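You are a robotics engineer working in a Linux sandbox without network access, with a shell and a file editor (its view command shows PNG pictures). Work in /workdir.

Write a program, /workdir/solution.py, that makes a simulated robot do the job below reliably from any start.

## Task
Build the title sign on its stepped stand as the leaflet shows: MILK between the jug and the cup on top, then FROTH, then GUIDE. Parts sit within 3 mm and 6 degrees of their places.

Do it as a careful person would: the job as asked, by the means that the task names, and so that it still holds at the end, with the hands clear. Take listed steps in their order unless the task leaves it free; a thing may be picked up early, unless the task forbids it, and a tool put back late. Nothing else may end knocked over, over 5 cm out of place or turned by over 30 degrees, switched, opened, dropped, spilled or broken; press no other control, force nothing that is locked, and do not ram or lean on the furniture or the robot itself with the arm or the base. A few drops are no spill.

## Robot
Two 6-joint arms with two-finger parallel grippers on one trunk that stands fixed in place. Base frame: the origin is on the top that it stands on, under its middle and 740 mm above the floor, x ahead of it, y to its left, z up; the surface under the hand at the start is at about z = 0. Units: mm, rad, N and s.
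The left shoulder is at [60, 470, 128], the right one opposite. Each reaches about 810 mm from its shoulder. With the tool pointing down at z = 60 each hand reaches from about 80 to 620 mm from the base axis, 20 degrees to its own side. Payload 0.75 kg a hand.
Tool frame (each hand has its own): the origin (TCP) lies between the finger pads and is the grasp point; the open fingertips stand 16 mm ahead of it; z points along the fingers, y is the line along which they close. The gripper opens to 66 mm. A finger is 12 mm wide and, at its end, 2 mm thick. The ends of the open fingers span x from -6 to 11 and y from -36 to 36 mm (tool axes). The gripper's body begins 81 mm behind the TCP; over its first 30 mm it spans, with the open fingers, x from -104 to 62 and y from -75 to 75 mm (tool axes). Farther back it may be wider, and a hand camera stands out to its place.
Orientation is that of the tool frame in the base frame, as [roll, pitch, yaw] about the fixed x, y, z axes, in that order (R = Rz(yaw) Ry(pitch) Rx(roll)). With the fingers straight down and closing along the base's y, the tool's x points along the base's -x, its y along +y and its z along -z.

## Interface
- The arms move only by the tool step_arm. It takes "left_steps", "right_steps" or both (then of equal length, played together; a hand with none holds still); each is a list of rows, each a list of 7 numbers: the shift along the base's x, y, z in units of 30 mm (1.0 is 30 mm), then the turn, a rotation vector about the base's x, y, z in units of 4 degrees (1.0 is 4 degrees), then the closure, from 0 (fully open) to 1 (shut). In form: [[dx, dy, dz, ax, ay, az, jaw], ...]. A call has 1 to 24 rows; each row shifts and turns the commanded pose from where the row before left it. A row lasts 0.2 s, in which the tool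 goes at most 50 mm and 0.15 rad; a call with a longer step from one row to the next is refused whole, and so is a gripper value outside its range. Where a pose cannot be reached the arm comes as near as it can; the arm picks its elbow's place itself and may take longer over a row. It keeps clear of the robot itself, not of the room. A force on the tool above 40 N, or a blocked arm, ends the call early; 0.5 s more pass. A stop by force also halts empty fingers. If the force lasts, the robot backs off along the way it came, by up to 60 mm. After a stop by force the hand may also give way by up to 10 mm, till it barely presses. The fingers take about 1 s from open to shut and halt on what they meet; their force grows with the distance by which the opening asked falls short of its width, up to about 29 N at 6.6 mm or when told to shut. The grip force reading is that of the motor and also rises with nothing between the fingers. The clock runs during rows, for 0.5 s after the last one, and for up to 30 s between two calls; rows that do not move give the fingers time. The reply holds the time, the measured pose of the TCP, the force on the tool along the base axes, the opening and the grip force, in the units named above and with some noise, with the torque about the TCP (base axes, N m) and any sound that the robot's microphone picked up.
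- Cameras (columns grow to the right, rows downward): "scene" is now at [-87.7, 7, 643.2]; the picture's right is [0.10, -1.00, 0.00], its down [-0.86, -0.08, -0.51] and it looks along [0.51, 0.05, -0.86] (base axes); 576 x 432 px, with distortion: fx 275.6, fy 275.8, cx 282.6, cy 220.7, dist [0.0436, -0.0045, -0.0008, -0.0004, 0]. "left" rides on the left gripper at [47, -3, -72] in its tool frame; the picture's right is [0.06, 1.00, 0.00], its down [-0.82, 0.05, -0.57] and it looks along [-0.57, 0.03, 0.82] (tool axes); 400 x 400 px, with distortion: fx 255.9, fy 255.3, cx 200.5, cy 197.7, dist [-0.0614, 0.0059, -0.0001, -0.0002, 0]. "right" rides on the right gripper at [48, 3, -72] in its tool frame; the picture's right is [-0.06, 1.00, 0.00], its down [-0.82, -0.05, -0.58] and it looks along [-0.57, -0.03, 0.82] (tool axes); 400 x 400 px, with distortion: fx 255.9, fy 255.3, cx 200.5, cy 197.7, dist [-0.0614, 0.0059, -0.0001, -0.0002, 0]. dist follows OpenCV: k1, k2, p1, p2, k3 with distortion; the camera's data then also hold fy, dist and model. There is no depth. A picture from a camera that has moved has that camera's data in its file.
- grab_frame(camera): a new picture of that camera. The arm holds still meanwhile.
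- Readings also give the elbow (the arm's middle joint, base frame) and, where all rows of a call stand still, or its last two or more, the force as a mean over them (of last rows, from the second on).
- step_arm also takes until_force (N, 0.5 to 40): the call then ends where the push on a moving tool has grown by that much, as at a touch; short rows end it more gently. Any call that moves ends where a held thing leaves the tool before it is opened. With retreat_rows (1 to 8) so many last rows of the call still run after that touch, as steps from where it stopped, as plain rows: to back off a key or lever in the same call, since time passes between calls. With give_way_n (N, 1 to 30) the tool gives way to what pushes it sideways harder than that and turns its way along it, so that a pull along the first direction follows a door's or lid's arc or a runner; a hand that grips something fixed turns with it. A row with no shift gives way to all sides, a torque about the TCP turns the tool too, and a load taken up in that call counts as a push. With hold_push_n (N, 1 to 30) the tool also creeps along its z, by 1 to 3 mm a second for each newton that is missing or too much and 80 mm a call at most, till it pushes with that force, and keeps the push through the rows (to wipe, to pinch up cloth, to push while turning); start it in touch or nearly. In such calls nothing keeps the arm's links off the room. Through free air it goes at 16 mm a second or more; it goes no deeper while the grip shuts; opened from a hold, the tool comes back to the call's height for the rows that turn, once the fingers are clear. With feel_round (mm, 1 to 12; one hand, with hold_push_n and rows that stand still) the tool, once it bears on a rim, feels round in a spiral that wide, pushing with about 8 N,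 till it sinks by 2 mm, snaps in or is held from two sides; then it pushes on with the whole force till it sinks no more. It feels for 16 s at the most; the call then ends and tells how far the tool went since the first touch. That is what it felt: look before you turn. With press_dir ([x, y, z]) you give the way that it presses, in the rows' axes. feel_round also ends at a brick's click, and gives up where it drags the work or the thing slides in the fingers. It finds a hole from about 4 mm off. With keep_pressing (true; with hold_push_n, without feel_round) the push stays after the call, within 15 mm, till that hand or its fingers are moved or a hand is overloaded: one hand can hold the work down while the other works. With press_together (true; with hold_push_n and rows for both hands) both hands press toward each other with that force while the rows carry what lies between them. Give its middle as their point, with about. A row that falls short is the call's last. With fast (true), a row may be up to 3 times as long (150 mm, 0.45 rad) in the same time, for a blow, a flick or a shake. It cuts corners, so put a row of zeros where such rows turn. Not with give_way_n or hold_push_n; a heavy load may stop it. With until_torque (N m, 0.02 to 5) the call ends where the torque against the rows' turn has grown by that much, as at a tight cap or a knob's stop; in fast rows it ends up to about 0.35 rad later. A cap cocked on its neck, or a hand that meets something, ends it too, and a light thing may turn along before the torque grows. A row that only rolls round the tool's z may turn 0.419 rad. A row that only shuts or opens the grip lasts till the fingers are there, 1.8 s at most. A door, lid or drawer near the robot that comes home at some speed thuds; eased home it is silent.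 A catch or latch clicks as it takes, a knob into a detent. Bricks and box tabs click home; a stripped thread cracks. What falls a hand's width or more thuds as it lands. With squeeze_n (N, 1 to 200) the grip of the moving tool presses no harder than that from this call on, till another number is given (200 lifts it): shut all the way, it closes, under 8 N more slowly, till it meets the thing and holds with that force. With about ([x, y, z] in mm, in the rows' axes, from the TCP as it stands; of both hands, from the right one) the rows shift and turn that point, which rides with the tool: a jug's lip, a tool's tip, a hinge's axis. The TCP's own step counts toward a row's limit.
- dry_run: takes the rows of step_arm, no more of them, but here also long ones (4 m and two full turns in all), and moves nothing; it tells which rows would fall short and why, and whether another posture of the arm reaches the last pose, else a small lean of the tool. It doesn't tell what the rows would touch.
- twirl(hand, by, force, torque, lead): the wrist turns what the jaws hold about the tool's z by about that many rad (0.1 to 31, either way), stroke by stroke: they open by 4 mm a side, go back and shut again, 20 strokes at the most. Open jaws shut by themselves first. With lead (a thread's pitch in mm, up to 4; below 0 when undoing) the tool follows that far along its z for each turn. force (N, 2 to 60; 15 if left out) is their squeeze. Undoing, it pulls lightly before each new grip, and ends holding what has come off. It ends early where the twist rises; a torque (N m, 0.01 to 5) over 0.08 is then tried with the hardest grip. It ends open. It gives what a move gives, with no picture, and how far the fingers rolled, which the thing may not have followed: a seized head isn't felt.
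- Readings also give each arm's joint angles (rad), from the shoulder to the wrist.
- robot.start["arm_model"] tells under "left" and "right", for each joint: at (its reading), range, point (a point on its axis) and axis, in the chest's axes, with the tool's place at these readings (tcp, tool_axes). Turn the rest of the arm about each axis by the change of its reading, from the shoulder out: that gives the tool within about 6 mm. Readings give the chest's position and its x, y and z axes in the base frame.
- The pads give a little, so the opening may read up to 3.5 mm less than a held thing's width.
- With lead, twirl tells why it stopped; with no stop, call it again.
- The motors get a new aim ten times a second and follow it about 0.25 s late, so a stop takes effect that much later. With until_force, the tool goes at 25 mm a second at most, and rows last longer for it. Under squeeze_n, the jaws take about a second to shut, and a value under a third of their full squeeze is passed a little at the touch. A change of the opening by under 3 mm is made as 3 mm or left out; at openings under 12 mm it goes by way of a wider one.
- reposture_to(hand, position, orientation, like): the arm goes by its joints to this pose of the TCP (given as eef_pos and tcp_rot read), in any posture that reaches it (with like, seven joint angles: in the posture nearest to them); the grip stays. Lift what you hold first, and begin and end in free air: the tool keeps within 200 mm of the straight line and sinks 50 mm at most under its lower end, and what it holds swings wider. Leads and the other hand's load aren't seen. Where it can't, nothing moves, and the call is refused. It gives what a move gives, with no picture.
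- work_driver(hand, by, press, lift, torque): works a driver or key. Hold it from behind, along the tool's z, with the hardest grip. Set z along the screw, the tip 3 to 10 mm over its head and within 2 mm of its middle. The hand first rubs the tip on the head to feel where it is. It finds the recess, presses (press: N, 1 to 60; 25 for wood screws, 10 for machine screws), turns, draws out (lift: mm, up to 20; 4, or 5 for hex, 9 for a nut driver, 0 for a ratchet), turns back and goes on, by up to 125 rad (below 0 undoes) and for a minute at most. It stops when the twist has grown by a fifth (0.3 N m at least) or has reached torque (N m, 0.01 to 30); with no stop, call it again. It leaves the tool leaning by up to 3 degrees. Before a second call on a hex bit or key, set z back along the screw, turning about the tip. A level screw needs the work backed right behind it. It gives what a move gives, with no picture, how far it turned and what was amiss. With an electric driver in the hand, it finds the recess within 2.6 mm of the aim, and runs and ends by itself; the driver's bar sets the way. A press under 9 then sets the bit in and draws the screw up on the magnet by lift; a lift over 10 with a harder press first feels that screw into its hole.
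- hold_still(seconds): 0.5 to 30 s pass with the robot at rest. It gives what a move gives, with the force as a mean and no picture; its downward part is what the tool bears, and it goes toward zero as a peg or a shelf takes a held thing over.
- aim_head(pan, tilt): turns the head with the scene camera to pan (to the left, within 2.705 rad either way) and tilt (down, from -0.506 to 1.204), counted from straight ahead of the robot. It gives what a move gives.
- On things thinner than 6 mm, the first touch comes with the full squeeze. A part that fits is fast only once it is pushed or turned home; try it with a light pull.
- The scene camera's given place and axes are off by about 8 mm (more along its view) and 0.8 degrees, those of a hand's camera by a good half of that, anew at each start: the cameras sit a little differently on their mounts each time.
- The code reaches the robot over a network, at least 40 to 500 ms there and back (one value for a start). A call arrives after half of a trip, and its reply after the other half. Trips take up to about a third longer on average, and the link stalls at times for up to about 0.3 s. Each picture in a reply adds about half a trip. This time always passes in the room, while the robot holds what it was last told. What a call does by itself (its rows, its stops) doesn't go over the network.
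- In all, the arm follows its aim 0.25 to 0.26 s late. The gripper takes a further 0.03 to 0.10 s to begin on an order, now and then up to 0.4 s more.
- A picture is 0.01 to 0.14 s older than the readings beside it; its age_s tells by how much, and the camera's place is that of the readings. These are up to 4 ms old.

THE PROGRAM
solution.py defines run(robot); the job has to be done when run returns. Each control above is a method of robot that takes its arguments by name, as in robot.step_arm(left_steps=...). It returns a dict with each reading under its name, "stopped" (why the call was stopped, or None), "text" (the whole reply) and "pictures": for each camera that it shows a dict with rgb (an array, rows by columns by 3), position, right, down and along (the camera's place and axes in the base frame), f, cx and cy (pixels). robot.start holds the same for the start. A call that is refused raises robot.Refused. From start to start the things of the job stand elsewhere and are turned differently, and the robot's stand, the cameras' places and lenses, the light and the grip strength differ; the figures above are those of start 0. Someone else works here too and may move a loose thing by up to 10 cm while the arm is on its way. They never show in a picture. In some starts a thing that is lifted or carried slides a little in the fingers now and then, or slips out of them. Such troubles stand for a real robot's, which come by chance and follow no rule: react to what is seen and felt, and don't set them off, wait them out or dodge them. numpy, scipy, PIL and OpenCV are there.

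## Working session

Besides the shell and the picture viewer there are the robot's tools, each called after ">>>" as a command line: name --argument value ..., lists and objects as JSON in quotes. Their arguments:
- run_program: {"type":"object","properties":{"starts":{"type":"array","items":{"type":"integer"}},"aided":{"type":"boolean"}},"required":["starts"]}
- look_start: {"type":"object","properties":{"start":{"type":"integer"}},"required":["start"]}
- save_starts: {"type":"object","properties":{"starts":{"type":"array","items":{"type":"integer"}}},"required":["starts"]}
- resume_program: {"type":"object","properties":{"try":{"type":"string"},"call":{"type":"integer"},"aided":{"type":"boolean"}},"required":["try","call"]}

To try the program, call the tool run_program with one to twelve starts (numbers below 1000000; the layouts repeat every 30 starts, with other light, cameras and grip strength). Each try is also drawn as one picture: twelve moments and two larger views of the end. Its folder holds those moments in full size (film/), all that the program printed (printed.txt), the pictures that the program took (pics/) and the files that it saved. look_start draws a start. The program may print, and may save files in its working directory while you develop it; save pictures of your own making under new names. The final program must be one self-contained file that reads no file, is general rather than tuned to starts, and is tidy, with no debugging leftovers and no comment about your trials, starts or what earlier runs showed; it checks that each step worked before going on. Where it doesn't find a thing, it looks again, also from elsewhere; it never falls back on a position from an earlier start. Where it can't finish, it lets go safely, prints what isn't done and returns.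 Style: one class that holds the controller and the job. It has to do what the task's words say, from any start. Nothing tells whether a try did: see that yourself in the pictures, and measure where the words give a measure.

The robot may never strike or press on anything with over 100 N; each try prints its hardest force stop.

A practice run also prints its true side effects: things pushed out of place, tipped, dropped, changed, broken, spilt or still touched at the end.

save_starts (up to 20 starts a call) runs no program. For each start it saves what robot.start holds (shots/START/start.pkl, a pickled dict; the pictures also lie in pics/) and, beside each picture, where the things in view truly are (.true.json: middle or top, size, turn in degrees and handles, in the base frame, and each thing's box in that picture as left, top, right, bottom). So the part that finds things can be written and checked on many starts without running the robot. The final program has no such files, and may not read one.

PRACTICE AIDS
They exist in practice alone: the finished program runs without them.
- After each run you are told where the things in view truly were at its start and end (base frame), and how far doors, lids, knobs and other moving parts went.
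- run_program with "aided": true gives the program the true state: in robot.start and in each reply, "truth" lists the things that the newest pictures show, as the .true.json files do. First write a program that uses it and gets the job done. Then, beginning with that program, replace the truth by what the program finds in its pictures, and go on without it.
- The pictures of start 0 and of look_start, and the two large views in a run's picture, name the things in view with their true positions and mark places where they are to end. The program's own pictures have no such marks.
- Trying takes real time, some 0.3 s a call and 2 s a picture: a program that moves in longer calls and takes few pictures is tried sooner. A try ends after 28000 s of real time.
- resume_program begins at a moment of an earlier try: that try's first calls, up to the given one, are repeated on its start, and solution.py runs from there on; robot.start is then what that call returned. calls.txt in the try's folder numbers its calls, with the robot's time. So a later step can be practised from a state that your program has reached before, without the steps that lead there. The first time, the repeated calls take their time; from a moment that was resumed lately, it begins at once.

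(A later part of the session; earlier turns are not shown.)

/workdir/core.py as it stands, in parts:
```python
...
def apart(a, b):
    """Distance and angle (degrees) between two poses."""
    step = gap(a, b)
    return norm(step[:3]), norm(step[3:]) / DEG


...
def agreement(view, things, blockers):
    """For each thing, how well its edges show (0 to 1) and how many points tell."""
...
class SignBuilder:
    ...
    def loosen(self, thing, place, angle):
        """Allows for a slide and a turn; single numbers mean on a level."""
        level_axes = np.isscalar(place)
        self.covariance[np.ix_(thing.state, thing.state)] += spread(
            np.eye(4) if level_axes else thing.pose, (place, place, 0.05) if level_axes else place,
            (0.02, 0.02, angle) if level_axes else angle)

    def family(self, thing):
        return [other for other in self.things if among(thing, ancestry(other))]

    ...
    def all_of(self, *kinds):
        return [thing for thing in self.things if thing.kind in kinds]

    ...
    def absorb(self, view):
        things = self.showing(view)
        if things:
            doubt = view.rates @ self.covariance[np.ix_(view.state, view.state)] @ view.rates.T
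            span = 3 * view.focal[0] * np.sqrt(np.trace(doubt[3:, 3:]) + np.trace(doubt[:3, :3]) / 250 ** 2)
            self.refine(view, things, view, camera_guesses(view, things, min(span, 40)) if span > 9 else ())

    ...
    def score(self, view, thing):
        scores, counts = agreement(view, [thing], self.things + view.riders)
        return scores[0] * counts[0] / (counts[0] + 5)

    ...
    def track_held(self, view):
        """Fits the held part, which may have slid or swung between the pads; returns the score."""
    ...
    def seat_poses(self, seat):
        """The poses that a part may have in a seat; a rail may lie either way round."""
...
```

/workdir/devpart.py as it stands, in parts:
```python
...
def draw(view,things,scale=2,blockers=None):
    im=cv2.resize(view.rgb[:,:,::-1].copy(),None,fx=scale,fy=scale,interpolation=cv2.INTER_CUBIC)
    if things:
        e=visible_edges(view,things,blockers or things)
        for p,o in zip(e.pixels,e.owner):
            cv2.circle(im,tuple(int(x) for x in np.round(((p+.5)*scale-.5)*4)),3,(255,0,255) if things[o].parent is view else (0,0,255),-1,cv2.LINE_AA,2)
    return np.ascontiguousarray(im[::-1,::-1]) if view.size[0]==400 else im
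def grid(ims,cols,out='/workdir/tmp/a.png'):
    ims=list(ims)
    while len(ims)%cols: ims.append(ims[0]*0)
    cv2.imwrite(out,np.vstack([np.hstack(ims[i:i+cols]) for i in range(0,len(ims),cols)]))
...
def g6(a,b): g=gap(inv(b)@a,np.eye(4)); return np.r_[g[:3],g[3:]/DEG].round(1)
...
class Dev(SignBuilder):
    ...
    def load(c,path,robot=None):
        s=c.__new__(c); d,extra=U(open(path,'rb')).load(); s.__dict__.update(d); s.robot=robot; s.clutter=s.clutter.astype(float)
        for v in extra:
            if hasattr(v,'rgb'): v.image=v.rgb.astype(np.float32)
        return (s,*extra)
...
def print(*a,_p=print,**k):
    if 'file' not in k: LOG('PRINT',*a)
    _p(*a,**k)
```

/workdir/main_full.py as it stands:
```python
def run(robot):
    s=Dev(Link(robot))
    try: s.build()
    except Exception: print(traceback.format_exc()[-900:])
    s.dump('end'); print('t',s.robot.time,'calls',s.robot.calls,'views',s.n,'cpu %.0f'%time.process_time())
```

View /workdir/tmp/a.png

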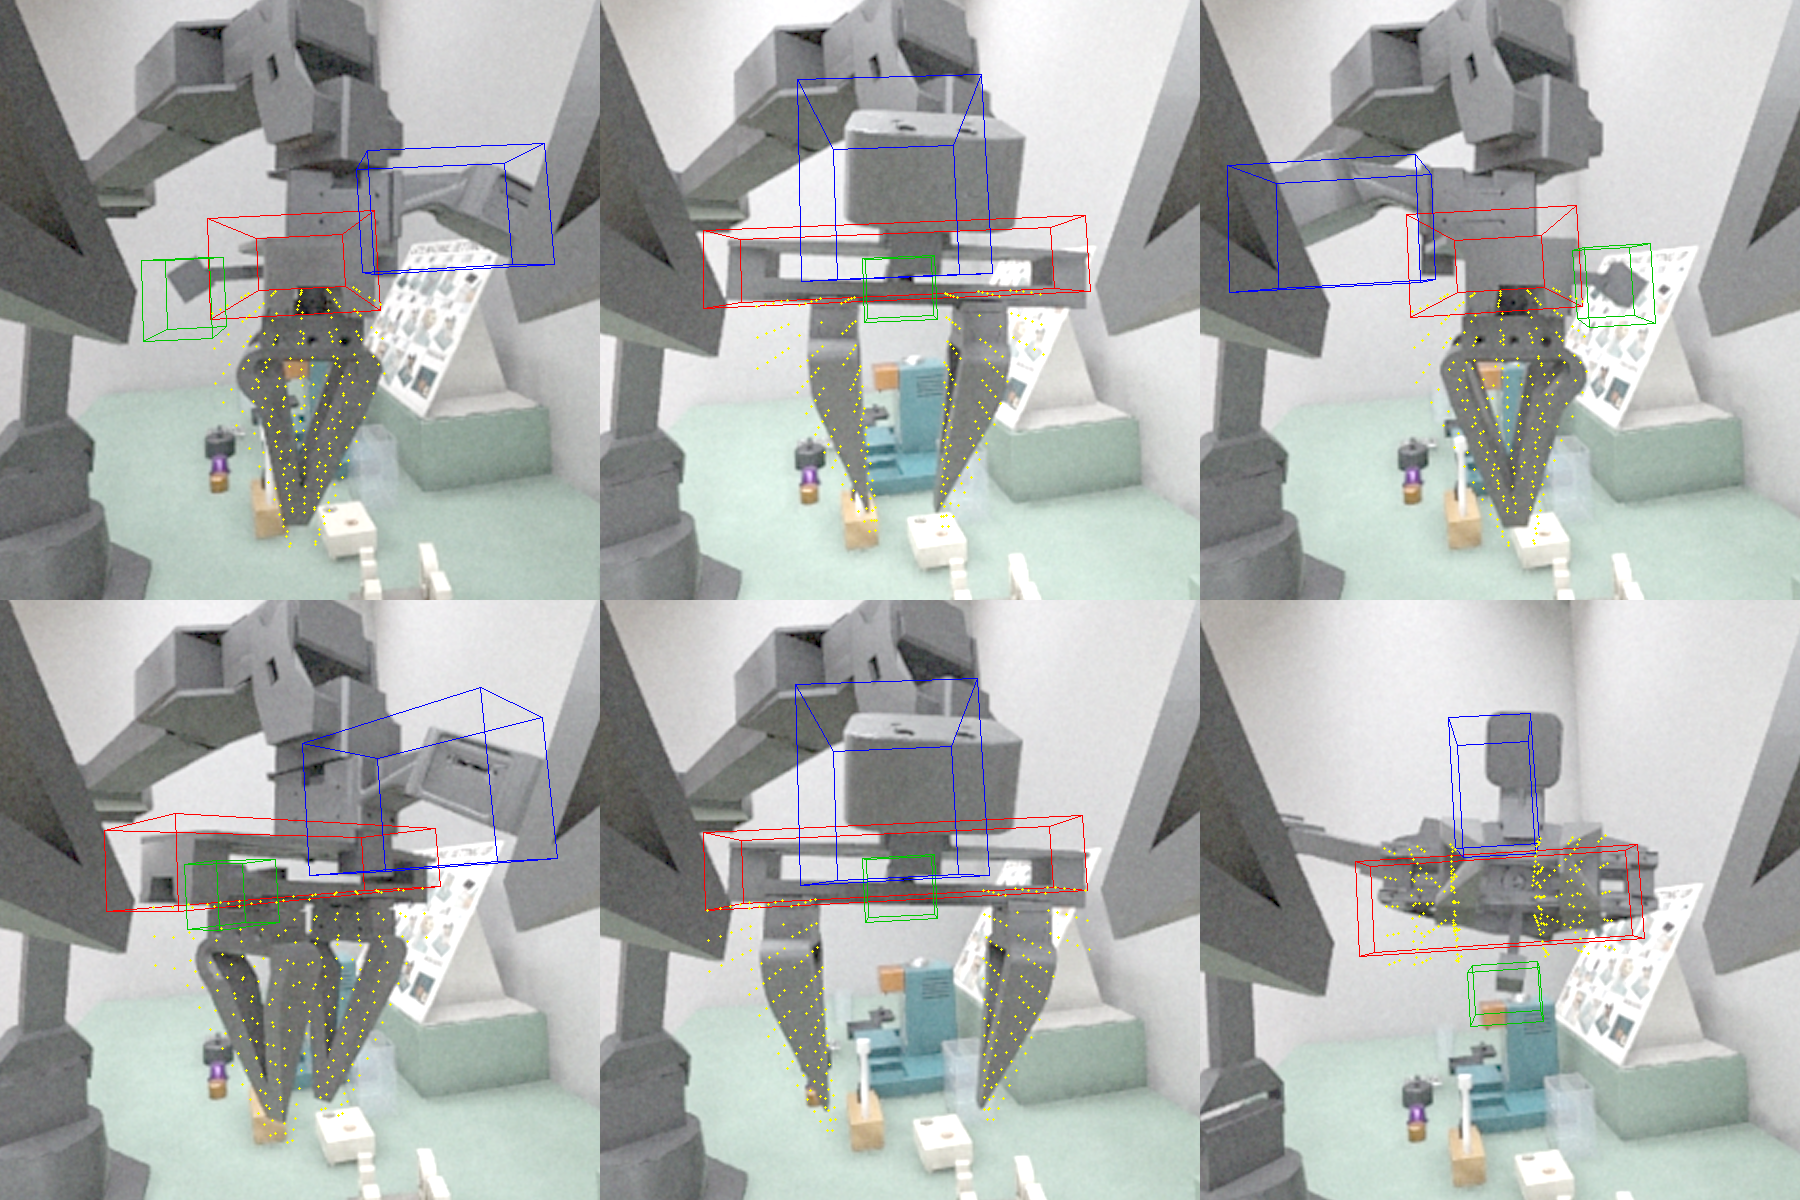

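```bash
cd /workdir && cat > t29.py <<'EOF'
from harness import *
os.chdir('/workdir/tmp'); ims=[]
for run,n in (('016_start1',122),('016_start1',154),('016_start1',191),('016_start11',242)):
    for lo in (0,.5):
        s,v=Dev.load('/workdir/runs/%s/v%03d.pkl'%(run,n),types.SimpleNamespace(calls=0,time=0)); r=s.placed[1,None]; p=r.pose
        if lo:
            for t in [s.stand]+s.all_of('rail5','rail6'): s.loosen(t,lo,.2)
        s.absorb(v); s.track_held(v)
        fam=s.family(s.stand); sc,c=agreement(v,fam,s.things+v.riders)
        print(run,n,lo,'rail %.2f stand %.2f family %.2f'%(s.score(v,r),s.score(v,s.stand),sc@c/c.sum()),g6(r.pose,p),g6(r.pose,min(s.seat_poses((1,None)),key=lambda q:apart(q,r.pose)[1])))
    im=draw(v,s.things+v.riders,5); ims.append(im[50:750,700:1200])
grid(ims,4)
EOF
python3 t29.py; python3 - <<'EOF'
import cv2
im=cv2.imread('/workdir/tmp/a.png'); print(im.shape)
EOF
sed -i 's/im\[50:750,700:1200\]/im[1300:2000,750:1250]/' t29.py; python3 t29.py >/dev/null
```

```text
016_start1 122 0 rail 0.21 stand 0.62 family 0.67 [ 0. -0.  0. -0.  0.  0.] [-0.2 -0.4  0.2  0.6  0.1 -0.1]
016_start1 122 0.5 rail 0.77 stand 0.65 family 0.76 [ 0.3  0.5  0.  -0.   0.   0.4] [-0.  -0.   0.2  0.5  0.1  0.2]
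016_start1 154 0 rail 0.34 stand 0.68 family 0.69 [-0.1 -0.   0.  -0.   0.  -0. ] [-0.1 -0.4  0.3  0.6  0.1 -0.1]
016_start1 154 0.5 rail 0.65 stand 0.68 family 0.74 [-0.3  0.4  0.  -0.   0.  -0.1] [-0.1  0.2  0.3  0.6  0.1 -0.2]
016_start1 191 0 rail 0.25 stand 0.68 family 0.72 [-0.  -0.1 -0.   0.   0.   0. ] [-0.1 -0.4  0.4  0.6  0.1 -0.1]
016_start1 191 0.5 rail 0.83 stand 0.70 family 0.80 [ 0.   0.7 -0.  -0.   0.   0. ] [-0.1  0.3  0.4  0.6  0.1 -0.1]
016_start11 242 0 rail 0.33 stand 0.53 family 0.64 [-0.2 -0.2  0.   0.   0.  -0. ] [-0.3  0.6  0.4 -0.5 -0.  -0. ]
016_start11 242 0.5 rail 0.75 stand 0.53 family 0.71 [ 0.4 -0.9 -0.   0.   0.  -0.1] [ 0.1 -0.   0.4 -0.5 -0.  -0.1]
(700, 2000, 3)
```

View /workdir/tmp/a.png

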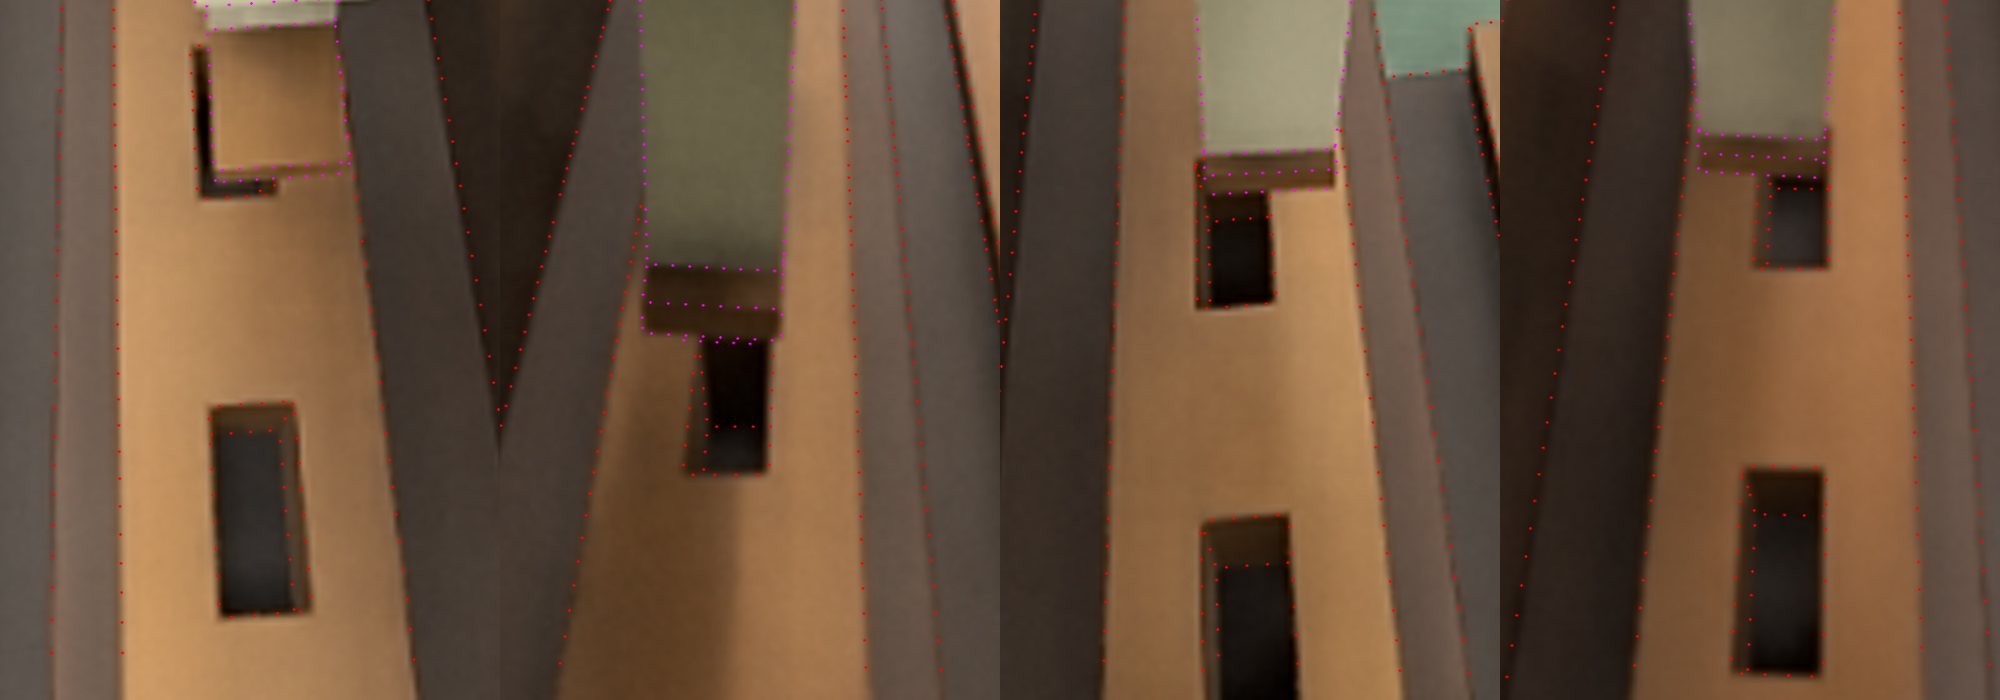

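```bash
cd /workdir && ls && wc -l src/* devpart.py main_full.py harness.py && cat build.sh && cat src/a_geometry.py src/b_shapes.py
```

```text
__pycache__
ba.py
build.sh
core.py
dd.py
dev.py
devpart.py
ds.py
exp_insert.py
glyphs.py
harness.py
kin.py
lib.py
log.txt
main_full.py
main_hand.py
main_survey.py
pics
runs
sheet.py
shots
solution.py
src
st.py
start0
t1.py
t10.py
t11.py
t12.py
t13.py
t14.py
t15.py
t16.py
t17.py
t18.py
t19.py
t2.py
t20.py
t21.py
t22.py
t23.py
t24.py
t25.py
t26.py
t27.py
t28.py
t29.py
t3.py
t4.py
t5.py
t6.py
t7.py
t8.py
t9.py
tmp
vis.py
    94 src/a_geometry.py
   197 src/b_shapes.py
   317 src/c_vision.py
   145 src/d_find.py
   133 src/e_arm.py
    76 src/f_plan.py
   430 src/g_core.py
   183 src/h_survey.py
   125 src/i_plan.py
   157 src/j_handle.py
    74 src/k_job.py
   101 devpart.py
     5 main_full.py
    32 harness.py
  2069 total
#!/bin/bash
# core.py = the real program; solution.py = core + dev hooks + main ($1)
cd /workdir && cat src/[a-z]_*.py > core.py
if [ -n "$1" ]; then cat core.py devpart.py $1 > solution.py; fi
"""Builds the MILK / FROTH / GUIDE sign on its stepped stand.

The head camera gives a rough map of the table. The hand cameras refine it by
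fitting the edges of known shapes, and the same fits calibrate the arms. Each
part is looked at before it is taken, in the hand, and after it is put down.

Lengths are in mm. A pose is a 4 x 4 matrix. A part's x runs to the reader's
right, its y away from the reader and its z up.
"""
from collections import Counter
from itertools import product
from types import SimpleNamespace as Record

import cv2
import numpy as np
from numpy.linalg import inv, norm
from scipy.optimize import least_squares, linear_sum_assignment
from scipy.spatial.transform import Rotation

DEG = np.pi / 180


# ---------------------------------------------------------------- poses

def unit(v):
    return v / np.maximum(norm(v, axis=-1, keepdims=True), 1e-9)


def rot(vector):
    return cv2.Rodrigues(np.array(vector, float))[0]


def frame(place=(0, 0, 0), axes=None):
    pose = np.eye(4)
    pose[:3, 3] = place
    if axes is not None:
        pose[:3, :3] = axes
    return pose


def turn(x=0, y=0, z=0):
    """A pure turn by a rotation vector in degrees."""
    return frame(axes=rot((x * DEG, y * DEG, z * DEG)))


def shift(x=0, y=0, z=0):
    return frame((x, y, z))


def level(x, y, z, yaw):
    return shift(x, y, z) @ turn(z=yaw)


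def heading(pose):
    return np.arctan2(pose[1, 0], pose[0, 0]) / DEG


def apply(pose, points):
    return np.asarray(points) @ pose[:3, :3].T + pose[:3, 3]


def nudge(pose, step):
    """Shifts a pose and turns it about its own origin, in the outer axes."""
    return frame(pose[:3, 3] + step[:3], rot(step[3:]) @ pose[:3, :3])


def gap(to, start):
    """The nudge that takes start to `to`."""
    spin = Rotation.from_matrix(to[:3, :3] @ start[:3, :3].T).as_rotvec()
    return np.r_[to[:3, 3] - start[:3, 3], spin]


def apart(a, b):
    """Distance and angle (degrees) between two poses."""
    step = gap(a, b)
    return norm(step[:3]), norm(step[3:]) / DEG


def spread(pose, place, angle):
    """Covariance of a nudge, from deviations (mm, degrees) in the pose's axes."""
    axes = np.kron(np.eye(2), pose[:3, :3])
    sigma = np.r_[np.broadcast_to(place, 3), np.broadcast_to(angle, 3) * DEG]
    return axes * sigma ** 2 @ axes.T


def lattice(*axes):
    return np.stack(np.meshgrid(*axes, indexing='ij'), -1).reshape(-1, len(axes))


def steps(reach, step):
    count = int(round(reach / step))
    return np.arange(-count, count + 1) * float(step)


# ---------------------------------------------------------------- shapes

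def rect(u, v, width, height):
    return [(u + a * width / 2, v + b * height / 2)
            for a, b in ((-1, -1), (1, -1), (1, 1), (-1, 1))]


def arc(u, v, a, b, start=0, end=360, count=16):
    t = np.linspace(start, end, count, endpoint=abs(end - start) < 360) * DEG
    return list(zip(u + a * np.cos(t), v + b * np.sin(t)))


def mirrored(half, middle=()):
    return half + list(middle) + [(-x, z) for x, z in half[::-1]]


FOOT, TAB, THICK = 4, 11, 12
RAIL_HEIGHT, RACK_HEIGHT, PEG_X, SLOT_PITCH = 16, 20, 128, 41
STEP_SEATS = ((47, 106), (-5, 60), (-57, 14))
ROWS = (('jug', 'M', 'I', 'L', 'K', 'cup'), tuple('FROTH'), tuple('GUIDE'))
GLYPHS = {
    'D': [[(-15, 42), (-15, 0)] + arc(-2, 21, 17, 21, -90, 90, 11),
          [(-7, 34), (-7, 8)] + arc(-2, 21, 9, 13, -90, 90, 11)],
    'E': [[(-13, 42), (-13, 0), (14, 0), (14, 8), (-5, 8), (-5, 17), (10, 17),
           (10, 25), (-5, 25), (-5, 34), (14, 34), (14, 42)]],
    'F': [[(-13, 42), (-13, 0), (-5, 0), (-5, 17), (10, 17), (10, 25), (-5, 25),
           (-5, 34), (14, 34), (14, 42)]],
    'G': [arc(0, 21, 16.3, 21, 47, 316, 17)
          + [(16, 8), (16, 23), (1, 23), (1, 15), (7.4, 15)]
          + arc(0, 21, 8, 13.2, 320, 47, 15)],
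    'H': [mirrored([(7, 17), (7, 0), (15, 0), (15, 42), (7, 42), (7, 25)])],
    'I': [mirrored([(9, 0), (9, 8), (4, 8), (4, 34), (9, 34), (9, 42)])],
    'K': [[(-15, 0), (-7, 0), (-7, 14.2), (-3.3, 17), (7.3, 0), (16.8, 0), (2.2, 24),
           (16.4, 42), (6.4, 42), (-7, 26.3), (-7, 42), (-15, 42)]],
    'L': [[(-13, 0), (14, 0), (14, 8), (-5, 8), (-5, 42), (-13, 42)]],
    'M': [mirrored([(1.8, 8), (9, 24.5), (9, 0), (17, 0), (17, 42), (8, 42)], [(0, 24)])],
    'O': [arc(0, 21, 16.2, 21, count=24), arc(0, 21, 8, 13.2, count=20)],
    'R': [[(-15, 42), (-15, 0), (-7, 0), (-7, 16.4), (-2.3, 16.4), (6.5, 0), (15.8, 0),
           (6.5, 17.6)] + arc(1.1, 29.2, 13.2, 12.8, -50, 90, 8),
          [(-7, 34.1), (-7, 24.3)] + arc(1.1, 29.2, 4.9, 4.9, -90, 90, 8)],
    'T': [mirrored([(4, 0), (4, 34), (15, 34), (15, 42)])],
    'U': [[(-15, 42)] + arc(0, 14.7, 15, 14.7, 180, 360, 13) + [(15, 42), (7, 42)]
          + arc(0, 14.7, 7, 6.9, 360, 180, 9) + [(-7, 42)]],
    'jug': [[(-16, 0), (7, 0), (6.6, 10), (17, 15), (17, 36), (3, 36), (2.7, 40),
             (-4.8, 40), (-17.3, 42), (-12.3, 31)],
            [(4, 32), (12.8, 32), (12.9, 17.5), (5.5, 13.7)]],
    'cup': [[(-14, 0), (2, 0), (4, 2.5), (-0.4, 3.7), (3, 9.7), (8, 9.5), (12, 10.7),
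             (15.8, 13.8), (16.8, 18), (15.8, 22.2), (12.5, 25.8), (8, 27), (5, 27),
             (5, 30), (-17, 30), (-16, 12), (-11.7, 3.7), (-16, 2.5)],
            [(4.6, 23), (8, 23), (11.6, 21.4), (12.7, 18), (11.4, 15), (8, 13.5),
             (4.1, 13.7)]],
}
SYMMETRIC = tuple('HIMOTU')
PAINTED = {'white': [kind for kind in GLYPHS if len(kind) == 1], 'orange': ['jug', 'cup']}
INVENTORY = Counter(sum(ROWS, ()), stand=1, leaflet=1, rack=2, rail5=2, rail6=1)
PRISM_AXES = {'x': np.eye(3)[[1, 2, 0]], 'y': np.eye(3)[[0, 2, 1]], 'z': np.eye(3)}


def prism(loops, axis, start, end, paint):
    """An outline with holes, drawn out along an axis."""
    rings = []
    for number, loop in enumerate(loops):
        a = np.array(loop, float)
        b = np.roll(a, -1, 0)
        anticlockwise = np.sum(a[:, 0] * b[:, 1] - a[:, 1] * b[:, 0]) > 0
        rings.append(a if anticlockwise == (number == 0) else a[::-1])
    a = np.vstack(rings)
    return Record(rings=rings, a=a, b=np.vstack([np.roll(r, -1, 0) for r in rings]),
                  axes=PRISM_AXES[axis], paint=paint,
                  low=np.r_[a.min(0), start], high=np.r_[a.max(0), end])


def inside(solid, points):
    """Which points of the prism's plane lie on its material."""
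    a, b = solid.a, solid.b
    u, v = points[:, :1], points[:, 1:2]
    rise = np.where(b[:, 1] == a[:, 1], 1e-9, b[:, 1] - a[:, 1])
    crossing = a[:, 0] + (v - a[:, 1]) * (b[:, 0] - a[:, 0]) / rise
    return (((a[:, 1] > v) != (b[:, 1] > v)) & (u < crossing)).sum(1) % 2 == 1


SHARP, HOLLOW, ROUNDED = range(3)


def make_shape(prisms, spacing, boxes=None):
    """Samples the edges of a set of prisms, and boxes them for clearance tests."""
    rows = []

    def add(solid, p, q, normal_a, normal_b, kind):
        length = norm(q - p)
        count = max(1, int(round(length / spacing - 0.01)))
        for t in (np.arange(count) + 0.5) / count:
            vectors = np.array([p + t * (q - p), (q - p) / length, normal_a, normal_b])
            rows.append(np.r_[(vectors @ solid.axes).ravel(), kind, length / count])

    for solid in prisms:
        start, end = solid.low[2], solid.high[2]
        for ring in solid.rings:
            way = unit(np.roll(ring, -1, 0) - ring)
            normal = np.c_[way[:, 1], -way[:, 0], np.zeros(len(way))]
            for i, (p, q) in enumerate(zip(ring, np.roll(ring, -1, 0))):
                for depth, facing in ((start, -1), (end, 1)):
                    add(solid, np.r_[p, depth], np.r_[q, depth], normal[i],
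                        (0, 0, facing), SHARP)
                convex = way[i - 1, 0] * way[i, 1] > way[i - 1, 1] * way[i, 0]
                smooth = way[i - 1] @ way[i] > 0.85
                if convex or not smooth:
                    add(solid, np.r_[p, start], np.r_[p, end], normal[i - 1], normal[i],
                        ROUNDED if smooth else SHARP if convex else HOLLOW)
    rows = np.array(rows)
    if boxes is None:
        boxes = [(solid.low @ solid.axes, solid.high @ solid.axes) for solid in prisms]
    boxes = np.array(boxes, float)
    low, high = boxes[:, 0].min(0), boxes[:, 1].max(0)
    return Record(prisms=prisms, points=rows[:, :3], ways=rows[:, 3:6],
                  normal_a=rows[:, 6:9], normal_b=rows[:, 9:12], kind=rows[:, 12],
                  span=rows[:, 13], boxes=boxes, low=low, high=high, middle=(low + high) / 2,
                  radius=norm(high - low) / 2)


def piece_shape(name):
    loops = [[(x, z + FOOT) for x, z in loop] for loop in GLYPHS[name]]
    half = THICK / 2
    return make_shape([prism(loops, 'y', -half, half, 'white' if len(name) == 1 else 'orange'),
                       prism([rect(0, 0, 34, THICK)], 'z', 0, FOOT, 'tan'),
                       prism([rect(0, 0, 18, 8)], 'z', -TAB, 0, 'tan')], 1.5)


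def slot_x(index, count):
    return (index - (count - 1) / 2) * SLOT_PITCH


def rail_shape(count):
    holes = [rect(slot_x(i, count), 0, 19, 9) for i in range(count)]
    holes += [arc(x, 0, 4.7, 4.7) for x in (-PEG_X, PEG_X)]
    return make_shape([prism([rect(0, 0, 280, 27.8)] + holes, 'z', 0.3, RAIL_HEIGHT, 'tan')], 2.5)


RACK_SEATS = [((i - 1.5) * 46, y) for y in (28, -28) for i in range(4)]


def rack_shape():
    holes = [rect(x, y, 20.6, 10.2) for x, y in RACK_SEATS]
    return make_shape([prism([rect(0, 0, 188, 92)] + holes, 'z', 2, RACK_HEIGHT, 'grey')], 3)


def stand_shape():
    side = [(-78, 2), (78, 2), (78, 106), (26, 106), (26, 60), (-26, 60), (-26, 14), (-78, 14)]
    prisms = [prism([side], 'x', -142, 142, 'brown')]
    boxes = [((-142, front, 0), (142, 78, top)) for front, top in ((26, 106), (-26, 60), (-78, 14))]
    for (y, z), x in product(STEP_SEATS, (-PEG_X, PEG_X)):
        prisms.append(prism([arc(x, y, 4, 4)], 'z', z, z + 11.5, 'tan'))
        boxes.append(((x - 4, y - 4, z), (x + 4, y + 4, z + 12)))
    return make_shape(prisms, 3, boxes)


def leaflet_shape():
    """The leaflet leaning back on its riser; the origin lies under its lower edge."""
    sheet = [(0, 100), (3, 100), (153, 360), (150, 361)]
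    boxes = [((-220, -8, 0), (220, 175, 102))]
    backs = (0, 4, 8, 13, 18, 24, 32, 42, 55, 70, 90, 115, 150)
    boxes += [((-212, a, 100), (212, 160, 100 + 1.74 * b)) for a, b in zip(backs, backs[1:])]
    return make_shape([prism([sheet], 'x', -211, 211, 'paper'),
                       prism([rect(0, 84, 440, 182)], 'z', 0, 99, 'green')], 5, boxes)


SHAPES = {name: piece_shape(name) for name in GLYPHS}
SHAPES.update(rail5=rail_shape(5), rail6=rail_shape(6), rack=rack_shape(), stand=stand_shape(),
              leaflet=leaflet_shape())


def make_thing(kind, pose, parent=None):
    """A thing on the map. It is carried along when its parent is moved."""
    return Record(kind=kind, shape=SHAPES[kind], pose=pose, parent=parent, state=None)


def obstacle(pose, *boxes):
    """Something to keep clear of, given as boxes."""
    boxes = np.array(boxes, float)
    return Record(kind='obstacle', pose=pose,
                  shape=Record(boxes=boxes, low=boxes[:, 0].min(0), high=boxes[:, 1].max(0)))


def ancestry(thing):
    while thing is not None:
        yield thing
        thing = thing.parent


def among(thing, things):
    return any(thing is other for other in things)


def middle(thing):
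    return apply(thing.pose, thing.shape.middle)
```

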